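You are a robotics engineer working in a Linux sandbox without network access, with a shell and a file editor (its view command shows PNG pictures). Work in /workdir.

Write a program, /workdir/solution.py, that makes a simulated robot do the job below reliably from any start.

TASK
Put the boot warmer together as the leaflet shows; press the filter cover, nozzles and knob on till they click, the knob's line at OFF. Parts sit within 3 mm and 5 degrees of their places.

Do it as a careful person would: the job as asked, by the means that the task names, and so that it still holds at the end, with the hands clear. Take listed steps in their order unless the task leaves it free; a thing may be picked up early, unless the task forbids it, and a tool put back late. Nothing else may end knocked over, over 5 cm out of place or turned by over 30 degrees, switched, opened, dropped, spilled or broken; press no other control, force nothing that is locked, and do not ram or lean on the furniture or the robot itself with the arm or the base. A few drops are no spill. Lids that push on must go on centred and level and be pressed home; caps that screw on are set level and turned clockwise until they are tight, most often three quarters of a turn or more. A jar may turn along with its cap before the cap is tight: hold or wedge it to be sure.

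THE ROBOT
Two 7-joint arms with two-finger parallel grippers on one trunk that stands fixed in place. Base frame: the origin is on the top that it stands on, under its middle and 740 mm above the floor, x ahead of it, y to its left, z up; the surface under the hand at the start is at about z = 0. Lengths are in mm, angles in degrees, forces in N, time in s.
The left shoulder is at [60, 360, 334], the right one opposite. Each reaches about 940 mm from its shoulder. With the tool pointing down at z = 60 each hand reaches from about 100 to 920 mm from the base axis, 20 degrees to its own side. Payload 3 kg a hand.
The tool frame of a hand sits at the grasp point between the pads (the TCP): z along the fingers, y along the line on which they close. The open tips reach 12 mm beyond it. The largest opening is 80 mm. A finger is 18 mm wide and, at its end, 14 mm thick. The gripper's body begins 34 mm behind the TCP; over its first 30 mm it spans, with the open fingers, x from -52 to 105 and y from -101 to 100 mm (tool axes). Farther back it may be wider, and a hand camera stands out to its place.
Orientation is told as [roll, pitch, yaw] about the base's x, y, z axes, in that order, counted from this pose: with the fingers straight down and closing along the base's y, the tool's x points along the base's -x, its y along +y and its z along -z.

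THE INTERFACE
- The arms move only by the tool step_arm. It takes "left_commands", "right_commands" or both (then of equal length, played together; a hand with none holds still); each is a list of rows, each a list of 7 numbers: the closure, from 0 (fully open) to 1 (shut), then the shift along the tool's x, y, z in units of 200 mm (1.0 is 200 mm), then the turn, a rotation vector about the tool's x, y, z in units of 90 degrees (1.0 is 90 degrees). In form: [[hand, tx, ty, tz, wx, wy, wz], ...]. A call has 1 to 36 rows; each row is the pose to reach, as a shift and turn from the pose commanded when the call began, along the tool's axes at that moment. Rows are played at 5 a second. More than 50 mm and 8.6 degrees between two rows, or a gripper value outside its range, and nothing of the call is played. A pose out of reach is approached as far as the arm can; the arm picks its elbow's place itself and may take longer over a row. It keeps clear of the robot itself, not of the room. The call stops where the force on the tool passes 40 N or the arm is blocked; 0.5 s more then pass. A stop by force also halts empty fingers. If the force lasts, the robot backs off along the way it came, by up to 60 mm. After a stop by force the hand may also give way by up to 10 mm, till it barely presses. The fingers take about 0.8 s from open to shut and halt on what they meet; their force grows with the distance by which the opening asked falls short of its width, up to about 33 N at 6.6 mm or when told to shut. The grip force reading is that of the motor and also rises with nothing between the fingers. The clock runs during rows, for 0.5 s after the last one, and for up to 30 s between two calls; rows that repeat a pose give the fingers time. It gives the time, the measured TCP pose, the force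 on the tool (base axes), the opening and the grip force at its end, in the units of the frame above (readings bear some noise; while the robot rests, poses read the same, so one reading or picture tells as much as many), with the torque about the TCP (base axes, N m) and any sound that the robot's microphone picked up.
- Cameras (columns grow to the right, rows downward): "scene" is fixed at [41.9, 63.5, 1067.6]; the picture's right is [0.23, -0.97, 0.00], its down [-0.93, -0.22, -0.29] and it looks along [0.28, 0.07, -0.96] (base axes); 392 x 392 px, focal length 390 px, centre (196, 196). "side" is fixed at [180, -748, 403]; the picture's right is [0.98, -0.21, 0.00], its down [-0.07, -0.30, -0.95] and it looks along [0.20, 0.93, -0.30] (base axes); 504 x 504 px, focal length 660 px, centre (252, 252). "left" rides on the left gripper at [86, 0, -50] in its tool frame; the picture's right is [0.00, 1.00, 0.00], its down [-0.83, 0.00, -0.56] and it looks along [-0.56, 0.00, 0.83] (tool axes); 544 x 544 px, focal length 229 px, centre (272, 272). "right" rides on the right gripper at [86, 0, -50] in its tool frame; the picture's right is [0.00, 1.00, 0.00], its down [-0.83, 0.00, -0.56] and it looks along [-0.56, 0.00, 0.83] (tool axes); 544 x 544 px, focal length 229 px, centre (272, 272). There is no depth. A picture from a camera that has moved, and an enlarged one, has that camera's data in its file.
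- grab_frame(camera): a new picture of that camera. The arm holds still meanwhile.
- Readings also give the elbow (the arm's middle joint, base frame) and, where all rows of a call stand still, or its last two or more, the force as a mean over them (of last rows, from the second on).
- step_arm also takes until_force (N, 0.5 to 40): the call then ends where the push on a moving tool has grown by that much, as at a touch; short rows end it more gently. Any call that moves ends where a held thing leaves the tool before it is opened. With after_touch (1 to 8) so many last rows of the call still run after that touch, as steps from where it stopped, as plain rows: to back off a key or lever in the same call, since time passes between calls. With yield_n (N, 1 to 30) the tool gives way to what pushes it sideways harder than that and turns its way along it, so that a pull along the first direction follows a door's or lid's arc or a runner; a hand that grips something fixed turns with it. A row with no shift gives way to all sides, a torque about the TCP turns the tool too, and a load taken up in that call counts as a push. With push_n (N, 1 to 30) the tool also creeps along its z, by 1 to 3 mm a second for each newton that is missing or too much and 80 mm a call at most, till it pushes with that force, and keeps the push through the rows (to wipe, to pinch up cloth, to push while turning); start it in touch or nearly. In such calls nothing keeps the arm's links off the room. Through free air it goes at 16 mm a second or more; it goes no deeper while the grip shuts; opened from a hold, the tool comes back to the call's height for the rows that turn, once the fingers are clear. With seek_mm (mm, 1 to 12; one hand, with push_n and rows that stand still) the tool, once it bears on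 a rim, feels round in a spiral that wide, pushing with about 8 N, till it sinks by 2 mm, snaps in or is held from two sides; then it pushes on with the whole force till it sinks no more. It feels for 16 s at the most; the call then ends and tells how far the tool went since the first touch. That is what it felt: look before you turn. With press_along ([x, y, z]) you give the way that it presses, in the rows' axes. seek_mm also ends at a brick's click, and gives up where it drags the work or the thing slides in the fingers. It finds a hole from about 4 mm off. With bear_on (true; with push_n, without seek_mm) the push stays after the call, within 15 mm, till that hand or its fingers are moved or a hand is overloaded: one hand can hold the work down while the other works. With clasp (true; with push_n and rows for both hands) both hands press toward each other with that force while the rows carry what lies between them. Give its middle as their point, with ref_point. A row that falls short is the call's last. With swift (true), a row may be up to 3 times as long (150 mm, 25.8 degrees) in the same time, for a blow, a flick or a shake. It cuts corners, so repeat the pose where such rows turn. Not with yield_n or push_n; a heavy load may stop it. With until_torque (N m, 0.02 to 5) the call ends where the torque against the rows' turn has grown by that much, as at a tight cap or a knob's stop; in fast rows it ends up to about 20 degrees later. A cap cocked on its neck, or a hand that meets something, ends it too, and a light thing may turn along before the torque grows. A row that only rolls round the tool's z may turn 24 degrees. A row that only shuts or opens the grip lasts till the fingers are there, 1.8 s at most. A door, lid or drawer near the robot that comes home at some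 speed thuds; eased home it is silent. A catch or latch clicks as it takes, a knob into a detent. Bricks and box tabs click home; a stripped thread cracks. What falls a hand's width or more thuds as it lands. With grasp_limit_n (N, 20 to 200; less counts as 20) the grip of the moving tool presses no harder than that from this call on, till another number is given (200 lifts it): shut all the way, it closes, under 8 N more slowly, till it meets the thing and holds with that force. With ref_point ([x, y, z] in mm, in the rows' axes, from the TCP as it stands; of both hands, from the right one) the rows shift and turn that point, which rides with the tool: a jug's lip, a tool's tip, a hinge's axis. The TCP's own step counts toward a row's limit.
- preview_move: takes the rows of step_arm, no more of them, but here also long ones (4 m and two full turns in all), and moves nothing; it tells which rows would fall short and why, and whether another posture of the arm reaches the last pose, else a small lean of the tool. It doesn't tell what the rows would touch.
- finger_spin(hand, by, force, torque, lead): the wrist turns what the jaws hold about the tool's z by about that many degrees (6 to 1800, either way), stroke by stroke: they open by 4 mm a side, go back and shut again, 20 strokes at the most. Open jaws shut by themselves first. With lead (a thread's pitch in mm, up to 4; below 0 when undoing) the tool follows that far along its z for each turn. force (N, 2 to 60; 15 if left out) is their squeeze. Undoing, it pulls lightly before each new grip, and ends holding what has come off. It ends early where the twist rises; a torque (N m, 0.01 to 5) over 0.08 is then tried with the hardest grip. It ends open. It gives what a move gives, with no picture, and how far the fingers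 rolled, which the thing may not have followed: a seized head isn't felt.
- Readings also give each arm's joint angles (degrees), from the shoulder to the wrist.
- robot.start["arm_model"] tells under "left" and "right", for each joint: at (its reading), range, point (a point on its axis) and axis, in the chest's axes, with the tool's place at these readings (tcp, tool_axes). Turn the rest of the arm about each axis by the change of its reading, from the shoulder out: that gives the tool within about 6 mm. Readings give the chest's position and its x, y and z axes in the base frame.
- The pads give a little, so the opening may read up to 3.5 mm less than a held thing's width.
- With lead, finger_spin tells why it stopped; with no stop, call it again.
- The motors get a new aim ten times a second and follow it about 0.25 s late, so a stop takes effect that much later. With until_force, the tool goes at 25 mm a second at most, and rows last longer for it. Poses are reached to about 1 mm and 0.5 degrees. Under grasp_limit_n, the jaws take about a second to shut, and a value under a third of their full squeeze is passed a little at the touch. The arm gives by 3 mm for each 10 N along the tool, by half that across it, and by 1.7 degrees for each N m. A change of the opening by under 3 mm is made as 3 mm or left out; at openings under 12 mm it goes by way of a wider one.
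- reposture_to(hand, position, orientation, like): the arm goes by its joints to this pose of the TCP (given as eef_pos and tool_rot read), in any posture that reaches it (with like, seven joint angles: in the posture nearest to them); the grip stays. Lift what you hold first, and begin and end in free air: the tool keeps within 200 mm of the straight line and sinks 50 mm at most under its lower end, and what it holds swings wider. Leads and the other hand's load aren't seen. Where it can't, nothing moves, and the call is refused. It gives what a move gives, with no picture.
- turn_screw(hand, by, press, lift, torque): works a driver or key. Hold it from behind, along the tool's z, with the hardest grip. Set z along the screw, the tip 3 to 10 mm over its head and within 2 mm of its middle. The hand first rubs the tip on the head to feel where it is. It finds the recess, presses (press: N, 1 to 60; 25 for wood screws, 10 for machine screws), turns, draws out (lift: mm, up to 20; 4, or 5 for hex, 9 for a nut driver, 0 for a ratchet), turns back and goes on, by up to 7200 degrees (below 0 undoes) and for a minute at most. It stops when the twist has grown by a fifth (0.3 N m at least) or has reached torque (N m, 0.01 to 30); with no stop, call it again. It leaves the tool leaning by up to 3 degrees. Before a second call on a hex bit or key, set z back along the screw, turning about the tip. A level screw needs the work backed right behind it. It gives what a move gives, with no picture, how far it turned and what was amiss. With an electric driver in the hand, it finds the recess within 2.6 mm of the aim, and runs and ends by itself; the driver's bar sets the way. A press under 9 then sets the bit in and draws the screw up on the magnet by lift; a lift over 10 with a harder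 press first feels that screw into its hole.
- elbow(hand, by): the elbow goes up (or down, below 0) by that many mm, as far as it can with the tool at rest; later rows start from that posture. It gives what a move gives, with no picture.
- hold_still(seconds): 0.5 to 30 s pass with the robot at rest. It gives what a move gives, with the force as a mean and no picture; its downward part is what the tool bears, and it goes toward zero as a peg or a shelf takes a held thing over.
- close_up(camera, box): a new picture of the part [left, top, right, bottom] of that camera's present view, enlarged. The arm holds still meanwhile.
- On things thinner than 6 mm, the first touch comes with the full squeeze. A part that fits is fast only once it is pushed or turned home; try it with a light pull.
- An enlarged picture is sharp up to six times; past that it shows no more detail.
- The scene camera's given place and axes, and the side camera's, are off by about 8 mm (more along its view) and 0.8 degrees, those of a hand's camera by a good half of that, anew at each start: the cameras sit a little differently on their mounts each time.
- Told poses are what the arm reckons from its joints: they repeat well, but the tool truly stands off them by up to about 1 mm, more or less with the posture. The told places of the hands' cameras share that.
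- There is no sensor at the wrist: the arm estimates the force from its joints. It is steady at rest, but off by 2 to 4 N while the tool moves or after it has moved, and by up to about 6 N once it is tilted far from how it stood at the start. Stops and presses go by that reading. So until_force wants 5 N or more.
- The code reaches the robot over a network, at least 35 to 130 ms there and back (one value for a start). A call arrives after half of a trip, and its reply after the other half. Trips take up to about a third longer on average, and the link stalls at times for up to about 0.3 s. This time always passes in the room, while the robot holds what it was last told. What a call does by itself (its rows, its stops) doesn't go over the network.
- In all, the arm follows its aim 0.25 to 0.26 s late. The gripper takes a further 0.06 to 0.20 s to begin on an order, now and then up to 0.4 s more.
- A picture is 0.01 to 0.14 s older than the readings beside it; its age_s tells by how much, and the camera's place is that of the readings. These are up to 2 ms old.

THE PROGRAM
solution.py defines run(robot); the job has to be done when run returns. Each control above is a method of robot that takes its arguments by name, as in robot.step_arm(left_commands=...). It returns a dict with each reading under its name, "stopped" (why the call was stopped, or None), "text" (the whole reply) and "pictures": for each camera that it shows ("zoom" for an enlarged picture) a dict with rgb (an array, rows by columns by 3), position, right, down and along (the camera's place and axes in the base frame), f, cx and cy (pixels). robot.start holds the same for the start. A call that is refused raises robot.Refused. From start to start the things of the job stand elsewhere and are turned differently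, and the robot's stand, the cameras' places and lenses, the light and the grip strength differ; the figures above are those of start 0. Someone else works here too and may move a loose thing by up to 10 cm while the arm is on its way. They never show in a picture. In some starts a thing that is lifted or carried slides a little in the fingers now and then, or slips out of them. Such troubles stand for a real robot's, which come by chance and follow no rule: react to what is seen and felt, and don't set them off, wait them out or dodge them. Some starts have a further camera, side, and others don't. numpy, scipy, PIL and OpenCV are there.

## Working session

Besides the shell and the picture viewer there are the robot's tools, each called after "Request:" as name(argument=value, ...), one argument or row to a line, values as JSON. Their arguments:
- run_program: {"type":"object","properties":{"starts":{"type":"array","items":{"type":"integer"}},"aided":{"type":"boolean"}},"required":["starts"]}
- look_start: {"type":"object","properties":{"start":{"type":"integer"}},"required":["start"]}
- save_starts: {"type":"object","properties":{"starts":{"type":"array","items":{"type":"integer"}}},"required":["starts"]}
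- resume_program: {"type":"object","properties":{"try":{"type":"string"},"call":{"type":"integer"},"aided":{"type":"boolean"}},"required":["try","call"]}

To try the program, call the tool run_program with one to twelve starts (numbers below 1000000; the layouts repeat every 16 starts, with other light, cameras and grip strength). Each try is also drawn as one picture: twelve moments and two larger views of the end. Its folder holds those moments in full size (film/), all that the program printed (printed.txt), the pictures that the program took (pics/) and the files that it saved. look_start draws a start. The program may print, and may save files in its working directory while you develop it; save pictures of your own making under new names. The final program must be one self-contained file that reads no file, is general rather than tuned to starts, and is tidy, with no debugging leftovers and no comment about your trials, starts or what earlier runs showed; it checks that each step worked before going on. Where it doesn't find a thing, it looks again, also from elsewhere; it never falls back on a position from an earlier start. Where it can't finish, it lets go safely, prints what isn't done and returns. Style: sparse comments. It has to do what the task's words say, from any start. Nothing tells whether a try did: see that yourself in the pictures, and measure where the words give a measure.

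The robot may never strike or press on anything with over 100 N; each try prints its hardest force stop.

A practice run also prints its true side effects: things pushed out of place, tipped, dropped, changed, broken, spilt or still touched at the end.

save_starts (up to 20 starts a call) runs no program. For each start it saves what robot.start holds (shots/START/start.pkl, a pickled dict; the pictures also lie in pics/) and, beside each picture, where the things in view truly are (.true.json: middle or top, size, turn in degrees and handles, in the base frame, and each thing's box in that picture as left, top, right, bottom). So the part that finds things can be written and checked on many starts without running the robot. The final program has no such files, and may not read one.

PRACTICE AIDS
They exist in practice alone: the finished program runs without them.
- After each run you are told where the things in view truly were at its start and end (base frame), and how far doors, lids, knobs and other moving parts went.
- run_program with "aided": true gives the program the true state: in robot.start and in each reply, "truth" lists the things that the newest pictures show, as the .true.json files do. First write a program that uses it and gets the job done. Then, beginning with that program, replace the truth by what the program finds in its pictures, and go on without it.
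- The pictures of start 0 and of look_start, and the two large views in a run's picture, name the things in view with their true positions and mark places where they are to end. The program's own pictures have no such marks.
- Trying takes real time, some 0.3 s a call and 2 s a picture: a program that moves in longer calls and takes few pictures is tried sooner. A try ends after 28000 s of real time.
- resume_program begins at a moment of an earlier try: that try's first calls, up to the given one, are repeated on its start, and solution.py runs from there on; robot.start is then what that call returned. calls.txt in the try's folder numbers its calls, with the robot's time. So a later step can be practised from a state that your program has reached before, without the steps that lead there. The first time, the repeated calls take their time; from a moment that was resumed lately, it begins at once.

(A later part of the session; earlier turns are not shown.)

```bash
cd /workdir && cat build.sh && wc -l src/*.py && cat src/a_geometry.py src/b_arm.py src/c_things.py
```

```text
#!/bin/bash
# build.sh [extra.py] : concatenates the sources (and an experiment) into solution.py
cd /workdir; cat src/*.py "$@" > solution.py; python3 -m py_compile solution.py
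  102 src/a_geometry.py
  103 src/b_arm.py
  125 src/c_things.py
  386 src/d_plan.py
  528 src/e_vision.py
  140 src/f_robot.py
  366 src/g_task.py
 1750 total
"""Assembles the boot warmer in the leaflet's order, with both arms and their hand cameras."""
import functools
import itertools

import cv2
import numpy as np
from scipy.ndimage import gaussian_filter1d
from scipy.sparse.csgraph import dijkstra
from scipy.spatial.transform import Rotation

X, Y, Z = np.eye(3)
TOOL_DOWN = np.diag([-1.0, 1.0, -1.0])
HANDS = ("left", "right")


# ---------------------------------------------------------------- geometry

def unit(v):
    v = np.asarray(v, float)
    return v / np.maximum(np.linalg.norm(v, axis=-1, keepdims=True), 1e-9)


def turn(axis, degrees):
    return Rotation.from_rotvec(np.multiply.outer(degrees, axis), degrees=True).as_matrix()


def pose(p=(0, 0, 0), R=np.eye(3)):
    T = np.eye(4)
    T[:3, :3], T[:3, 3] = R, p
    return T


def shifted(T, by):
    T = T.copy()
    T[..., :3, 3] += by
    return T


def place(T, points):
    return np.asarray(points, float) @ np.swapaxes(T[..., :3, :3], -1, -2) + T[..., None, :3, 3]


def gap_between(A, B):
    angle = Rotation.from_matrix(A[:3, :3].T @ B[:3, :3]).magnitude()
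    return np.linalg.norm(A[:3, 3] - B[:3, 3]), np.degrees(angle)


def ring(r, z, n=36):
    a = np.arange(n) * 2 * np.pi / n
    return np.stack([r * np.cos(a), r * np.sin(a), np.full(n, float(z))], 1)


def corners(low, high):
    return np.array(list(itertools.product(*zip(low, high))), float)


def skin(low, high, spacing):
    """Points over the surface of a box."""
    axes = [np.linspace(a, b, max(2, int(np.ceil((b - a) / spacing)) + 1)) for a, b in zip(low, high)]
    grid = np.stack(np.meshgrid(*axes), -1).reshape(-1, 3)
    return grid[((grid == low) | (grid == high)).any(1)]


class Solid:
    """A box, or a cylinder along its own z."""

    def __init__(self, low, high, round_=False, T=np.eye(4)):
        self.low, self.high, self.round = np.array(low, float), np.array(high, float), round_
        self.T, self.half = T, (self.high - self.low) / 2
        self.R = T[:3, :3]
        self.centre = T[:3, 3] + self.R @ (self.low + self.half)
        self.reach = np.linalg.norm(self.half)

    def at(self, T):
        return Solid(self.low, self.high, self.round, T @ self.T)

    def distance(self, points):
        p = (points - self.centre) @ self.R
        if self.round:
            d = np.stack([np.hypot(p[..., 0], p[..., 1]) - self.half[0], abs(p[..., 2]) - self.half[2]], -1)
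        else:
            d = abs(p) - self.half
        return np.linalg.norm(np.maximum(d, 0), axis=-1) + np.minimum(d.max(-1), 0)

    def entry(self, eye, rays, grow=0.0):
        """At which multiple of each ray from the eye the solid begins; infinite where it is missed."""
        o, d = (eye - self.centre) @ self.R, rays @ self.R
        d = np.where(abs(d) < 1e-9, 1e-9, d)
        half = self.half + grow
        t = np.stack([(-half - o) / d, (half - o) / d])
        enter, leave = t.min(0).max(-1), t.max(0).min(-1)
        if self.round:
            a, b = d[..., 0] ** 2 + d[..., 1] ** 2, d[..., :2] @ o[:2]
            root = np.sqrt(np.maximum(b * b - a * (o[:2] @ o[:2] - half[0] ** 2), 0))
            enter, leave = np.maximum(enter, (-b - root) / a), np.minimum(leave, (-b + root) / a)
        return np.where((enter < leave) & (leave > 0), enter, np.inf)


def cylinder(r, z0, z1, x=0.0, y=0.0):
    return Solid((x - r, y - r, z0), (x + r, y + r, z1), True)


# ---------------------------------------------------------------- the arms' shape and kinematics

PALM = [Solid((-23, -101, -62), (23, 101, -33)), Solid((-32, -104, -104), (32, 104, -62)),
        Solid((-53, -24, -82), (-25, 24, -41)), Solid((72, -15, -83), (110, 15, -46)),
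        Solid((30, -7, -110), (80, 7, -68)), Solid((-45, -100, -158), (45, 90, -104))]
PALM_POINTS = np.vstack([skin(s.low, s.high, 14 if s.high[2] > -50 else 22) for s in PALM])


def fingers(gap):
    sections = [(-6, 12, 0, 14, 9), (-16, -6, 6, 20, 10), (-34, -16, 11, 26, 11)]
    return [Solid((-w, min(s * (gap / 2 + a), s * (gap / 2 + b)), z0), (w, max(s * (gap / 2 + a), s * (gap / 2 + b)), z1))
            for z0, z1, a, b, w in sections for s in (-1, 1)]


def finger_points(gap):
    return np.vstack([skin(s.low, s.high, 9.5) for s in fingers(gap)])


class Chain:
    """Kinematics of one arm, for whole batches of postures, and spheres that cover its links."""

    def __init__(self, model, chest):
        self.rest = np.array(model["at"], float)
        self.low, self.high = np.array(model["range"], float).T
        self.points = place(chest, model["point"])
        self.axes = unit(np.array(model["axis"]) @ chest[:3, :3].T)
        tool = Rotation.from_matrix(np.array(model["tool_axes"]).T).as_matrix()
        self.tool = chest @ pose(model["tcp"], tool)
        self.shoulder = self.points[0]
        cross = np.cross(np.eye(3), self.axes[:, None])
        self.skew, self.skew2 = cross, cross @ cross
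        self.cover_links()

    def cover_links(self):
        shoulder, upper, elbow, wrist, flange = self.points[[0, 2, 3, 4, 6]]
        a2, a4, a6 = self.axes[[1, 3, 5]]
        up = unit(upper - shoulder)
        fore = self.axes[4] * np.sign(self.axes[4] @ (wrist - elbow))
        down = self.tool[:3, 2]
        neck = flange - down * ((flange - wrist) @ down)
        rods = [(0, shoulder - 200 * Z, shoulder, 60, 5), (1, shoulder - 72 * a2, shoulder + 72 * a2, 60, 4),
                (1, shoulder - 70 * Z - 35 * a2, shoulder - 70 * Z - 35 * a2, 62, 1),
                (2, shoulder + 70 * up + 35 * a2, shoulder + 260 * up, 62, 5),
                (3, elbow - 55 * a4, elbow + 55 * a4, 60, 3), (3, upper - 50 * up, elbow, 58, 3),
                (4, elbow, wrist - 300 * fore, 60, 3), (5, wrist - 280 * fore, wrist - 215 * fore, 60, 3),
                (5, wrist - 170 * fore + 55 * a6, wrist - 50 * fore + 85 * a6, 40, 5),
                (5, wrist + 5 * a6, wrist + 82 * a6, 52, 3), (6, wrist, neck, 54, 3),
                (6, neck - 35 * down, neck + 62 * down, 50, 4)]
        self.link = np.concatenate([[rod[0]] * rod[4] for rod in rods])
        self.balls = np.vstack([np.linspace(a, b, n) for _, a, b, _, n in rods])
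        self.radii = np.concatenate([[float(rod[3])] * rod[4] for rod in rods])
        hand = [(0, y, z, 40) for y in (-72, -25, 25, 72) for z in (-68, -122)]
        hand += [(91, 0, -64, 26), (55, 0, -85, 20), (-38, 0, -62, 30), (0, -42, -10, 28), (0, 42, -10, 28)]
        hand = np.array(hand, float)
        self.link = np.concatenate([self.link, [7] * len(hand)])
        self.balls = np.vstack([self.balls, place(self.tool, hand[:, :3])])
        self.radii = np.concatenate([self.radii, hand[:, 3]])

    def motions(self, q):
        """How each link has moved from rest: [..., 8, 4, 4]."""
        angle = np.radians(q - self.rest)[..., None, None]
        R = np.eye(3) + np.sin(angle) * self.skew + (1 - np.cos(angle)) * self.skew2
        step = np.zeros(R.shape[:-2] + (4, 4))
        step[..., :3, :3], step[..., 3, 3] = R, 1
        step[..., :3, 3] = self.points - (R @ self.points[..., None])[..., 0]
        out = [np.broadcast_to(np.eye(4), step.shape[:-3] + (4, 4))]
        for j in range(7):
            out.append(out[-1] @ step[..., j, :, :])
        return np.stack(out, -3)

    def forward(self, q):
        return self.motions(q)[..., 7, :, :] @ self.tool

    def spheres(self, q):
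        M = self.motions(q)[..., self.link, :, :]
        return (M[..., :3, :3] @ self.balls[..., None])[..., 0] + M[..., :3, 3]

    def solve(self, T, q, rounds=40, margin=3.0):
        """Moves the postures q [n, 7] by the least that brings the tool to T; also tells which arrived."""
        q, T = np.array(q, float), np.broadcast_to(T, (len(q), 4, 4))
        arrived, busy = np.zeros(len(q), bool), np.arange(len(q))
        for _ in range(rounds):
            M = self.motions(q[busy])
            now = M[:, 7] @ self.tool
            spin = Rotation.from_matrix(T[busy, :3, :3] @ now[:, :3, :3].transpose(0, 2, 1)).as_rotvec()
            error = np.hstack([(T[busy, :3, 3] - now[:, :3, 3]) / 300, spin])
            done = np.linalg.norm(error, axis=1) < 1e-3
            arrived[busy[done]] = True
            busy, M, now, error = busy[~done], M[~done, :7], now[~done], error[~done]
            if not len(busy):
                break
            axes = (M[..., :3, :3] @ self.axes[..., None])[..., 0]
            points = (M[..., :3, :3] @ self.points[..., None])[..., 0] + M[..., :3, 3]
            Jt = np.concatenate([np.cross(axes, now[:, None, :3, 3] - points) / 300, axes], -1)
            stuck = (q[busy] <= self.low + margin) | (q[busy] >= self.high - margin)
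            Jt = Jt * np.where(stuck, 0.3, 1.0)[..., None]
            step = Jt @ np.linalg.solve(Jt.transpose(0, 2, 1) @ Jt + 2e-3 * np.eye(6), error[..., None])
            step = np.degrees(step[..., 0]) * np.where(stuck, 0.3, 1.0)
            step /= np.maximum(abs(step).max(1, keepdims=True) / 25, 1)
            q[busy] = np.clip(q[busy] + step, self.low + margin, self.high - margin)
        return q, arrived


# ---------------------------------------------------------------- the things on the table

class Kind:
    """The shape of a sort of thing. Its frame has the origin under its middle and z up, as it is fitted."""

    def __init__(self, name, colour, pieces, solids, grips=(), spins=1, soft=False, marks=()):
        self.name, self.colour, self.solids, self.soft = name, colour, solids, soft
        self.pieces = pieces    # convex sets of points that together give its outline
        self.grips = grips      # where the pads may take it: a height on its axis, and how far the tips pass that
        self.spins = spins      # how many turns about z fit its place equally well
        self.marks = marks      # edges on it: a colour (None for light), points, ways into that colour, and normals
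        points = np.vstack(pieces)
        self.size = points.max(0) - points.min(0)
        self.height = self.size[2]
        self.middle = (points.max(0) + points.min(0)) / 2
        self.round = solids[0].round
        self.shell = np.vstack([np.vstack([ring(s.half[0], z, 10) for z in np.linspace(0, self.height, 3 + int(self.height / 20))])
                                if s.round else skin(s.low, s.high, 20) for s in solids[:1]])

    def resting(self, R):
        """The pose in which it lies on z = 0 over the origin, turned by R."""
        points = np.vstack(self.pieces) @ R.T
        middle = R @ self.middle
        return pose((-middle[0], -middle[1], -points[:, 2].min()), R)


def turned(name, colour, *profiles, **more):
    pieces = [np.vstack([ring(r, z, 48) for r, z in profile]) for profile in profiles]
    points = np.vstack(pieces)
    return Kind(name, colour, pieces, [cylinder(points[:, 0].max(), 0, points[:, 2].max())], **more)


def tube(name, colour, h):
    out = ring(1, 0, 96)
    up = 0 * out + Z
    marks = [(None, 13.6 * out + h * Z, out, up), (None, 13.6 * out, out, -up),
             ("teal", 16 * out[::2] + 25 * Z, up[::2], out[::2]), ("teal", 16 * out[::2] + 29 * Z, -up[::2], out[::2])]
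    return turned(name, colour, [(14.5, 0), (16, 1.5), (16, h - 1.5), (14.5, h)], spins=24, marks=marks,
                  grips=((h - 19, 9), (h - 12, 4), (h / 2, 9), (h / 2, 4)))


def base_rims():
    points, ways = [], []
    circles = [(xy, r, z) for xy in SOCKETS for r, z in ((-20.9, 86), (16.4, 84.4))]
    for xy, r, z in circles + [(WELL, 23.1, 75.5), (WELL, -25.9, 75.5), (SHAFT, -2.3, 73.3)]:
        way = ring(1, 0, 48 if abs(r) > 5 else 16)
        points.append(abs(r) * way + (*xy, z))
        ways.append(np.sign(r) * way)
    for xy, (a, b, sign), side in itertools.product(SLOTS, ((20.7, 9.7, 1), (24.4, 13.4, -1)), (-1, 1)):
        for way, middle, along, count in ((Y, b * Y, 0.85 * a * X, 14), (X, a * X, 0.7 * b * Y, 7)):
            points.append((*xy, 78) + side * middle + np.linspace(-along, along, count))
            ways.append(np.tile(sign * side * way, (count, 1)))
    return None, np.vstack(points), np.vstack(ways), 0 * np.vstack(ways) + Z


FILTER = turned("air filter", "blue", [(21.5, 0), (22.5, 1), (22.5, 23), (21.5, 24)],
                grips=((20, 4.5), (12, 8)), spins=24, soft=True)
COVER = turned("filter cover", "white", [(29.5, 0), (29.5, 28)], grips=((18, 9), (22, 5)), spins=24)
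KNOB = turned("timer knob", "red", [(15, 0), (15, 18.5), (13.5, 20)], grips=((14, 9), (16, 5), (10, 7)))
NOZZLE = turned("nozzle", "teal", [(20, 0), (20, 14)],
                [(20, 14), (22, 17), (22, 28), (17.5, 38), (15, 40), (0.5, 42)],
                grips=((22.5, 9), (24.5, 4.5)), spins=24)
LONG_TUBE, SHORT_TUBE = tube("long tube", "dark", 160), tube("short tube", "white", 100)
CARTRIDGE = Kind("charcoal cartridge", "orange", [corners((-20, -9, 0), (20, 9, 42))],
                 [Solid((-20, -9, 0), (20, 9, 42))], grips=((32, 9), (37, 5), (21, 5)), spins=2)
TUBES = (LONG_TUBE, SHORT_TUBE)
KIT = {FILTER: 1, COVER: 1, CARTRIDGE: 2, KNOB: 1, LONG_TUBE: 2, SHORT_TUBE: 2, NOZZLE: 4}

DECK = 60.0
SOCKETS = [(x, 42.0) for x in (-135.0, -45.0, 45.0, 135.0)]
SLOTS = [(-72.0, -40.0), (72.0, -40.0)]
WELL, SHAFT = (0.0, -40.0), (132.0, -40.0)
BASE = Kind("warmer base", "dark",
            [np.vstack([ring(r, z, 16) + (x, y, 0) for x in (-160, 160) for y in (-75, 75) for r, z in ((1, 0), (5, 3), (5, 57), (4, 59), (2, 60))])]
            + [np.vstack([ring(21, z) + (*xy, 0) for z in (DECK, 86)]) for xy in SOCKETS],
            [Solid((-165, -80, 0), (165, 80, DECK)), cylinder(26, DECK, 76, *WELL), cylinder(3, DECK, 74, *SHAFT)]
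            + [cylinder(21, DECK, 86, *xy) for xy in SOCKETS]
            + [Solid((x - 24.5, y - 13.5, DECK), (x + 24.5, y + 13.5, 78)) for x, y in SLOTS], marks=[base_rims()])
COLLAR = turned("socket", "dark", [(21, 0), (21, 26)], grips=((14, 9),))
BOARD = Kind("peg board", "brown", [corners((-62.5, -62.5, 0), (62.5, 62.5, 16))],
             [Solid((-62.5, -62.5, 0), (62.5, 62.5, 16))]
             + [cylinder(12, 16, 36, x, y) for x in (-35, 35) for y in (-35, 35)])
LEAN = pose(R=turn(X, -28))
LEAFLET = Kind("leaflet", "white", [place(LEAN, corners((-210, 0, 0), (210, 1, 300)))],
               [Solid((-210, 0, 0), (210, 60, 300), T=LEAN)])

TABLE = Solid((-400, -1500, -100), (1200, 1500, 0))
FIXTURES = [TABLE, Solid((735, -1500, 0), (900, 1500, 1500)), cylinder(46, 0, 105),
            Solid((-100, -30, 90), (62, 30, 135)), Solid((-250, -25, 135), (22, 25, 1100))]
UNSEEN = [Solid((-60, -1500, 0), (735, 1500, 180)), Solid((420, -1500, 0), (735, 1500, 285))]


class Thing:
    def __init__(self, kind, T):
        self.kind, self.T, self.fitted = kind, T, False

    @property
    def solids(self):
        return [s.at(self.T) for s in self.kind.solids]

    @property
    def middle(self):
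        return place(self.T, self.kind.middle)[0]

    @property
    def upright(self):
        return self.T[2, 2] > 0.9


class Step:
    """One part of the leaflet: where it goes on the base, and how far it slides to get there."""

    def __init__(self, kind, xy, z, depth, clicks=False):
        self.kind, self.seat, self.depth, self.clicks = kind, pose((*xy, z)), depth, clicks
        self.part = None


def leaflet_steps():
    tubes = [LONG_TUBE, LONG_TUBE, SHORT_TUBE, SHORT_TUBE]
    return ([Step(FILTER, WELL, 62, 14), Step(COVER, WELL, 62, 24, True)]
            + [Step(CARTRIDGE, xy, 62, 16) for xy in SLOTS] + [Step(KNOB, SHAFT, 63, 11, True)]
            + [Step(kind, xy, 62, 24) for kind, xy in zip(tubes, SOCKETS)]
            + [Step(NOZZLE, xy, 48 + kind.height, 14, True) for kind, xy in zip(tubes[::-1], SOCKETS[::-1])])
```

```bash
cd /workdir && cat src/d_plan.py
```

```text
# ---------------------------------------------------------------- planning

FAR = 60.0
PLAY = 14.0         # the jaws open this much wider than the part
STAND_OFF = 55.0    # the hand looks from this far above before it goes for a part
HOVER = 20.0        # a part is looked at this far above the rim that takes it
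SLIDE, SLIDE_TURN = 46.0, 15.0      # the base may be slid and turned this far to make room for a hand
SWINGS = (0, -22, 22, -45, 45, -70, 70)
PARKED = {"left": np.array([40, -55, 0, 80, 0, 115, -45.0]), "right": np.array([0, -55, 0, 80, 0, 115, -45.0])}


def other_hand(hand):
    return HANDS[hand == "left"]


def room(points, solids, radii=0.0):
    """The least distance from each set of points [n, m, 3] to the solids."""
    centre = points.mean(1)
    spread = (np.linalg.norm(points - centre[:, None], axis=2) + radii).max(1)
    least = np.full(len(points), FAR)
    for solid in solids:
        near = solid.distance(centre) < spread + FAR
        if near.any():
            least[near] = np.minimum(least[near], (solid.distance(points[near]) - radii).min(1))
    return least


def sphere_gaps(a, ra, b, rb):
    square = (a * a).sum(-1)[..., None] + (b * b).sum(-1)[..., None, :] - 2 * a @ np.swapaxes(b, -1, -2)
    return np.sqrt(np.maximum(square, 0)) - np.asarray(ra)[..., None] - rb


def hand_room(T, gap, solids):
    """Spare distance around the hand at the poses T."""
    return np.minimum(room(place(T, PALM_POINTS), solids) - 4, room(place(T, finger_points(gap)), solids) - 1.5)


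def dragged(T, handle, shift):
    """Where the base comes to lie when a point of it is drawn along: its friction lets it turn as it slides."""
    step, gyration = shift * (1, 1, 0) / 6, 99.0 ** 2
    for count in range(6):
        lever = (handle + count * step - T[:3, 3]) * (1, 1, 0)
        move = (gyration * step + lever * (lever @ step)) / (gyration + lever @ lever)
        T = pose(T[:3, 3] + move, turn(Z, np.degrees(np.cross(lever, move)[2] / gyration)) @ T[:3, :3])
    return T


class Grasp:
    """The tool's pose in the frame of a part: spun round its axis, then tilted about the closing line."""

    def __init__(self, kind, grip, spin, tilt):
        R = turn(Z, spin) @ TOOL_DOWN @ turn(Y, tilt)
        self.T = pose(grip[0] * Z - (12 - grip[1]) * R[:, 2], R)
        self.spin, self.tilt = spin, tilt
        self.width = kind.size[0] if kind.round else abs(R[:, 1]) @ kind.size
        self.gap = min(self.width + PLAY, 79.0)


@functools.lru_cache(None)
def grasp_families(kind):
    """Grasps that differ only in their spin, with a handicap for each family; the best come first."""
    families = []
    tilts = [*range(-165, 181, 15), -7.5, 7.5, 22.5, 37.5, 52.5]
    for (rank, grip), tilt in itertools.product(enumerate(kind.grips), tilts):
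        for offset in (0,) if kind.round else (0, 90):
            grasps = [Grasp(kind, grip, spin, tilt) for spin in range(offset, 360, 15 if kind.round else 180)]
            if room(place(grasps[0].T[None], PALM_POINTS), kind.solids)[0] > 4:
                poor_view = 4 * (tilt < -15) + (tilt < 0) + 2 * (45 < tilt < 75)
                families.append((abs(tilt) / 15 + poor_view + 2 * rank + offset / 30 + 3 * (tilt % 15 > 0), grasps))
    return sorted(families, key=lambda family: family[0])


class Option:
    """A way for one hand to be at a part: its posture there, and the one above from which it comes."""

    def __init__(self, hand, grasp, q, q_above, cost):
        self.hand, self.grasp, self.q, self.q_above, self.cost = hand, grasp, q, q_above, cost


class Transfer:
    def __init__(self, part, goal, pick, put, cost):
        self.part, self.goal, self.pick, self.put, self.cost = part, goal, pick, put, cost
        self.spin = pose(R=turn(Z, put.grasp.spin - pick.grasp.spin)) if put else None


class Planner:
    def __init__(self, start):
        chest = pose(start["chest position"], np.array(start["chest axes"]).T)
        self.chains = {h: Chain(start["arm_model"][h], chest) for h in HANDS}
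        self.q = {h: np.array(start[h + "_joint angles"], float) for h in HANDS}
        self.things = []
        self.base = self.home = None
        self.unseen = list(UNSEEN)
        self.bare_table = np.zeros((0, 3))
        self.shunned = []
        self.random = np.random.default_rng(0)
        self.fixtures = list(FIXTURES)
        self.trunk = np.array([(*chain.shoulder[:2], z) for chain in self.chains.values() for z in (30, 70, 110, 150)])
        for chain in self.chains.values():
            x, y = chain.shoulder[:2]
            self.fixtures += [cylinder(74, 0, 85, x, y), cylinder(64, 85, 140, x, y),
                              Solid((x - 155, y - 96, 0), (x + 5, y + 96, 95))]

    def obstacles(self, without=()):
        return self.fixtures + self.unseen + [s for t in self.things if t not in without for s in t.solids]

    def loose(self, kind=None):
        return [t for t in self.things if t.kind in KIT and not t.fitted and kind in (None, t.kind)]

    def arm_room(self, hand, q, solids, other_q=None, load=None):
        """Spare distance of the links from the room, from the other arm and from each other."""
        chain, other = self.chains[hand], self.chains[other_hand(hand)]
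        balls, radii, link = chain.spheres(q), chain.radii, chain.link
        moving = (link >= 2) & (link < 7)
        spare = room(balls[:, moving], solids, radii[moving]) - 6
        others = other.spheres(PARKED[other_hand(hand)] if other_q is None else other_q)
        spare = np.minimum(spare, sphere_gaps(balls, radii, others, other.radii).min((1, 2)) - 16)
        spare = np.minimum(spare, sphere_gaps(balls[:, link == 7], radii[link == 7], self.trunk, 102).min((1, 2)))
        for outer, inner in (((link >= 5) & (radii < 60), link <= 2),
                             (link == 7, (link <= 5) & (radii > 39) & (radii != 52))):
            gaps = sphere_gaps(balls[:, outer], radii[outer], balls[:, inner], radii[inner])
            spare = np.minimum(spare, gaps.min((1, 2)) - 4)
        if load is not None:
            points = place(chain.forward(q), load)
            own = sphere_gaps(points, 0.0, balls[:, link <= 5], radii[link <= 5]).min((1, 2))
            theirs = sphere_gaps(points, 0.0, others, other.radii).min((1, 2))
            spare = np.minimum.reduce([spare, own, theirs, room(points, solids)])
        return spare

    def clearance(self, hand, q, gap, solids, other_q=None, load=None):
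        spare = self.arm_room(hand, q, solids, other_q, load)
        return np.minimum(spare, hand_room(self.chains[hand].forward(q), gap, solids))

    def postures(self, hand, T):
        """Postures with the elbow swung this way and that for each pose in T, and which of them reach it."""
        chain, count = self.chains[hand], len(SWINGS)
        wrist = T[:, :3, 3] - 207 * T[:, :3, 2] - chain.shoulder
        sign = np.sign(chain.axes[0, 2])
        q = np.tile([(swing, 25, -swing, 125, swing / 2, 55, -45.0) for swing in SWINGS], (len(T), 1))
        q[:, 0] += np.repeat(sign * np.degrees(np.arctan2(wrist[:, 1], wrist[:, 0])), count)
        T = np.repeat(T, count, 0)
        local = np.einsum("nij,ni->nj", chain.forward(q)[:, :3, :3], T[:, :3, 0])
        q[:, 6] += sign * np.degrees(np.arctan2(local[:, 1], local[:, 0]))
        q, arrived = chain.solve(T, np.clip(q, chain.low + 8, chain.high - 8))
        return q.reshape(-1, count, 7), arrived.reshape(-1, count)

    def strain(self, hand, q):
        """How awkward the postures are, and how far from the present one."""
        chain = self.chains[hand]
        edge = np.minimum(q - chain.low, chain.high - q)
        return ((np.maximum(16 - edge, 0) ** 2).sum(-1) / 50 + np.maximum(45 - q[..., 3], 0) / 5
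                + (abs(q[..., 2]) + abs(q[..., 4])) / 70 + np.maximum(abs(q[..., 4]) - 100, 0) / 4
                + abs(q - self.q[hand]).max(-1) / 150)

    def reach(self, hand, T, handicap=0.0, gap=80.0):
        """The easiest clear posture for any of the poses T, or None."""
        solids = self.obstacles()
        q, ok = self.postures(hand, T)
        cost, q = (self.strain(hand, q) + np.reshape(handicap, (-1, 1)))[ok], q[ok]
        clear = self.clearance(hand, q, gap, solids) > 12 if len(q) else ok
        return q[clear][cost[clear].argmin()] if clear.any() else None

    def options(self, hand, kind, T_part, grasps, solids, rise=STAND_OFF):
        """The best way to come down on the part with each of the grasps."""
        chain, gap = self.chains[hand], grasps[0].gap
        T = T_part @ np.array([g.T for g in grasps])
        lean = np.degrees(np.arccos(np.clip(-T[:, 2, 2], -1, 1)))
        allowed = (lean < (92 if kind in TUBES else 62)) & (abs(T[:, 2, 1]) < 0.2)
        for shunned_hand, T_shunned in self.shunned:
            allowed &= (shunned_hand != hand) | (abs(T - T_shunned) * (60, 60, 60, 1) > 12).any((1, 2))
        keep, spare = np.flatnonzero(allowed), np.full(len(T), FAR)
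        for part in (0, 0.35, 0.7, 1):
            if len(keep):
                near = [s for s in solids if s is not TABLE or part > 0]
                spare[keep] = np.minimum(spare[keep], hand_room(shifted(T[keep], part * rise * Z), gap, near))
                keep = keep[spare[keep] > 0]
        if len(keep):
            pinching = room(place(T[keep], finger_points(grasps[0].width)), solids)
            keep = keep[(hand_room(T[keep], gap, [TABLE]) > 0) & (pinching > -3)]
        if not len(keep):
            return []
        q, ok = self.postures(hand, T[keep])
        index, q = np.repeat(keep, q.shape[1])[ok.ravel()], q[ok]
        if not len(q):
            return []
        above, ok = chain.solve(shifted(T[index], rise * Z), q, 12)
        ok &= abs(above - q).max(1) < 0.35 * rise + 6
        links = np.minimum(self.arm_room(hand, q, solids), self.arm_room(hand, above, solids))
        cost = (np.maximum(self.strain(hand, q), self.strain(hand, above)) + np.maximum(24 - links, 0) / 5
                + np.maximum(18 - spare[index], 0) / 3 + (lean[index] / 25) ** 1.5 + 20 * abs(T[index, 2, 1]))
        best = {index[i]: Option(hand, grasps[index[i]], q[i], above[i], cost[i])
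                for i in np.argsort(-cost) if ok[i] and links[i] > 0}
        return list(best.values())

    def transfer(self, part, goal, rise, spins, fitting=False):
        """The cheapest way to take the part from where it is to the goal, or None."""
        kind, solids, best = part.kind, self.obstacles((part,)), None
        for handicap, grasps in grasp_families(kind):
            if best and handicap + 3 >= best.cost:
                break
            if fitting and not -15 <= grasps[0].tilt <= 90:
                continue
            for hand in HANDS:
                picks = self.options(hand, kind, part.T, grasps, solids)
                puts = self.options(hand, kind, goal, grasps, solids, rise) if picks else []
                for pick, put in itertools.product(picks, puts):
                    cost = handicap + pick.cost + put.cost + abs(pick.q - put.q).max() / 120
                    if (put.grasp.spin - pick.grasp.spin) % (360 / spins) == 0 and (not best or cost < best.cost):
                        best = Transfer(part, goal, pick, put, cost)
        return best

    def in_the_way(self, part, T, rise=STAND_OFF, more=()):
        """The fewest loose things that keep the hands from the part at T; None if fixed ones do."""
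        loose = [t for t in self.loose() if t is not part]
        solids, best, lowest = self.obstacles((part, *loose)) + list(more), None, np.inf
        for handicap, grasps in grasp_families(part.kind):
            if best == [] or handicap + 3 >= lowest:
                break
            for hand in HANDS:
                for option in self.options(hand, part.kind, T, grasps, solids, rise):
                    path = np.linspace(option.q, option.q_above, 4)
                    near = [t for t in loose if np.linalg.norm(t.middle - T[:3, 3]) < 330]
                    things = [t for t in near if self.clearance(hand, path, option.grasp.gap, t.solids).min() < 0]
                    cost = handicap + option.cost + 8 * len(things)
                    if cost < lowest:
                        best, lowest = things, cost
        return best

    def spots(self, part, avoid):
        """Bare places on the table where the part could wait, the roomiest first."""
        points = self.bare_table + 25 * Z
        spare = np.full(len(points), 125.0)
        for solid in self.obstacles((part,)):
            if solid is not TABLE:
                low = max(part.kind.height, solid.centre[2] + solid.half[2]) < 50
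                spare = np.minimum(spare, solid.distance(points) * (1.8 if low else 1))
        score = spare - 0.04 * np.linalg.norm(points - part.middle, axis=1) - 0.03 * abs(points[:, 0] - 400)
        for thing in avoid:
            score -= np.maximum(270 - np.linalg.norm(points - thing.middle, axis=1), 0)
        score[(spare < 45) | (np.linalg.norm(points - part.middle, axis=1) < 50)] = -np.inf
        while len(points) and np.isfinite(score.max()):
            best = score.argmax()
            yield self.bare_table[best]
            score[np.linalg.norm(points - points[best], axis=1) < 70] = -np.inf

    def set_aside(self, part, avoid):
        """A transfer that stands the part on a bare place away from the things to avoid, or None."""
        found = []
        for number, spot in enumerate(itertools.islice(self.spots(part, avoid), 8)):
            for spin in (0,) if part.kind.round else (0, 60, 120):
                transfer = self.transfer(part, pose(spot, self.base.T[:3, :3] @ turn(Z, spin)), STAND_OFF, 24)
                if transfer:
                    found.append((transfer.cost + 2 * number + spin / 60, transfer))
                    break
            if len(found) == 2:
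                break
        return min(found, key=lambda entry: entry[0])[1] if found else None

    def collar_grasp(self, collar, shift):
        """The best way to hold a socket's collar all the way along the shift, or None."""
        options = []
        for hand, chain in self.chains.items():
            for option in self.options(hand, COLLAR, collar.T, grasp_families(COLLAR)[0][1], self.obstacles()):
                ends = np.array([option.q, option.q_above])
                ends, ok = chain.solve(shifted(chain.forward(ends), shift), ends, 12)
                if ok.all() and self.clearance(hand, ends, option.grasp.gap, self.obstacles((self.base,))).min() > 5:
                    options.append(option)
        return min(options, key=lambda option: option.cost, default=None)

    def slide_base(self, part, waiting):
        """A slide of the base that lets a hand get at the part, or the move that has to come before it."""
        base, before, slides = self.base, self.base.T, []

        def strikes(goal, solids):
            now, then = room(place(np.array([before, goal]), BASE.shell), solids)
            return then < min(now - 1, 8)

        for xy, angle in itertools.product(SOCKETS, (0, -15, 15, -35, 35, -60, 60)):
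            collar, longest = Thing(COLLAR, before @ pose((*xy, DECK))), {}
            for shift in np.outer(range(8, 80, 3), turn(Z, angle) @ X):
                goal = dragged(before, collar.T[:3, 3], shift)
                struck = [t for t in self.things if t is not base and not t.fitted and strikes(goal, t.solids)]
                distance, spin = gap_between(goal, self.home)
                if (distance > SLIDE or spin > SLIDE_TURN or strikes(goal, self.unseen)
                        or any(t.kind not in KIT or t in waiting for t in struck)):
                    break
                gain = BASE.solids[0].at(goal).distance(part.middle) - 6 * len(struck)
                longest[len(struck)] = gain, collar, shift, goal, struck
            slides += longest.values()
        for gain, collar, shift, goal, struck in sorted(slides, key=lambda slide: -slide[0])[:10]:
            base.T = goal
            frees = self.in_the_way(part, part.T) is not None
            base.T = before
            if frees and struck:
                if transfer := self.make_way(struck[0], (*waiting, part)):
                    return transfer
            elif frees and (option := self.collar_grasp(collar, shift)):
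                return Transfer(collar, shifted(collar.T, shift), option, None, option.cost)
        return None

    def make_way(self, part, waiting=()):
        """A move that frees the part: of the part itself, of a thing in its way, or of the base."""
        if len(waiting) > 3:
            return None
        blockers = self.in_the_way(part, part.T)
        if blockers is None:
            return self.slide_base(part, waiting)
        for thing in blockers:
            if transfer := thing not in waiting and self.make_way(thing, (*waiting, part)):
                return transfer
        return self.set_aside(part, waiting)

    def next_transfer(self, step, seat):
        """What to move next for this step: its part to the seat, or something out of the way."""
        parts, rise = self.loose(step.kind), step.depth + HOVER
        if step.kind in TUBES:
            fitted = Thing(step.kind, seat)
            for thing in self.loose():
                near = np.linalg.norm((thing.middle - fitted.middle)[:2]) < 260
                if near and self.in_the_way(thing, thing.T, more=fitted.solids) is None:
                    if thing in parts:
                        parts = [thing]
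                    elif transfer := self.make_way(thing, (fitted,)):
                        return transfer
        direct = [t for t in (self.transfer(part, seat, rise, step.kind.spins, True) for part in parts) if t]
        if direct:
            return min(direct, key=lambda t: t.cost)
        for thing in self.in_the_way(parts[0], seat, rise) or []:
            if transfer := self.make_way(thing, (Thing(step.kind, seat),)):
                return transfer
        return next(filter(None, map(self.make_way, parts)), None)

    def route(self, hand, start, goal, other_q, gap, held=None, grip=None):
        """Postures that lead the arm to the goal along straight, clear lines of its joints, or None."""
        chain, solids = self.chains[hand], self.obstacles((held,))
        load = place(grip, held.kind.shell) if held else None

        def spare(q):
            return self.clearance(hand, q, gap, solids, other_q, load)

        ends = spare(np.array([start, goal]))

        def passable(a, b):
            path = chain.spheres(np.linspace(a, b, 5))
            q = np.linspace(a, b, 3 + int(np.linalg.norm(np.diff(path, axis=0), axis=2).sum(0).max() / 14))
            tips = chain.forward(np.vstack([start, goal, q]))[:, :3, 3]
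            away = np.linalg.norm(tips[2:, None] - tips[:2], axis=2)
            need = np.minimum(18, (np.minimum(ends, 18) - 1.5 + 0.1 * np.maximum(away - 25, 0)).min(1))
            return (spare(q) >= need).all()

        if passable(start, goal):
            return [goal]
        nodes = np.array([start, goal])
        verdicts = {(0, 1): False}
        for scatter in (0, *(1, 2, 2, 3, 3) * 3):
            rises = np.repeat([[30.0, 70, 120, 190, 280]], 6, 0).ravel()
            seeds = start + np.repeat([0, 0, 0.35, 0.65, 1, 1], 5)[:, None] * (goal - start)
            seeds += scatter * self.random.normal(0, 8, seeds.shape)
            moves = rises[:, None] * (Z + np.repeat([0, 0.6, 0, 0, 0.6, 0], 5)[:, None] * X)
            moves += scatter * self.random.normal(0, 0.2, moves.shape) * (rises[:, None] + 30)
            seeds = np.clip(seeds, chain.low + 5, chain.high - 5)
            more = chain.solve(shifted(chain.forward(seeds), moves), seeds, 20, 5)[0]
            nodes = np.vstack([nodes, more[spare(more) > min(18, ends.min() + 4)]])
            tips = chain.forward(nodes)[:, :3, 3]
            length = (20 + abs(nodes[:, None] - nodes).max(2) + np.linalg.norm(tips[:, None] - tips, axis=2) / 8
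                      + (tips[:, None, 2] + tips[:, 2]) / 30)
            for _ in range(120):
                for (i, j), good in verdicts.items():
                    if not good:
                        length[i, j] = length[j, i] = np.inf
                total, before = dijkstra(length, indices=1, return_predecessors=True)
                if np.isinf(total[0]):
                    break
                path = [0]
                while path[-1] != 1:
                    path.append(before[path[-1]])
                for edge in zip(path, path[1:]):
                    if edge not in verdicts:
                        verdicts[edge] = passable(*nodes[list(edge)])
                    if not verdicts[edge]:
                        break
                else:
                    return list(nodes[path[1:]])
        return None
```

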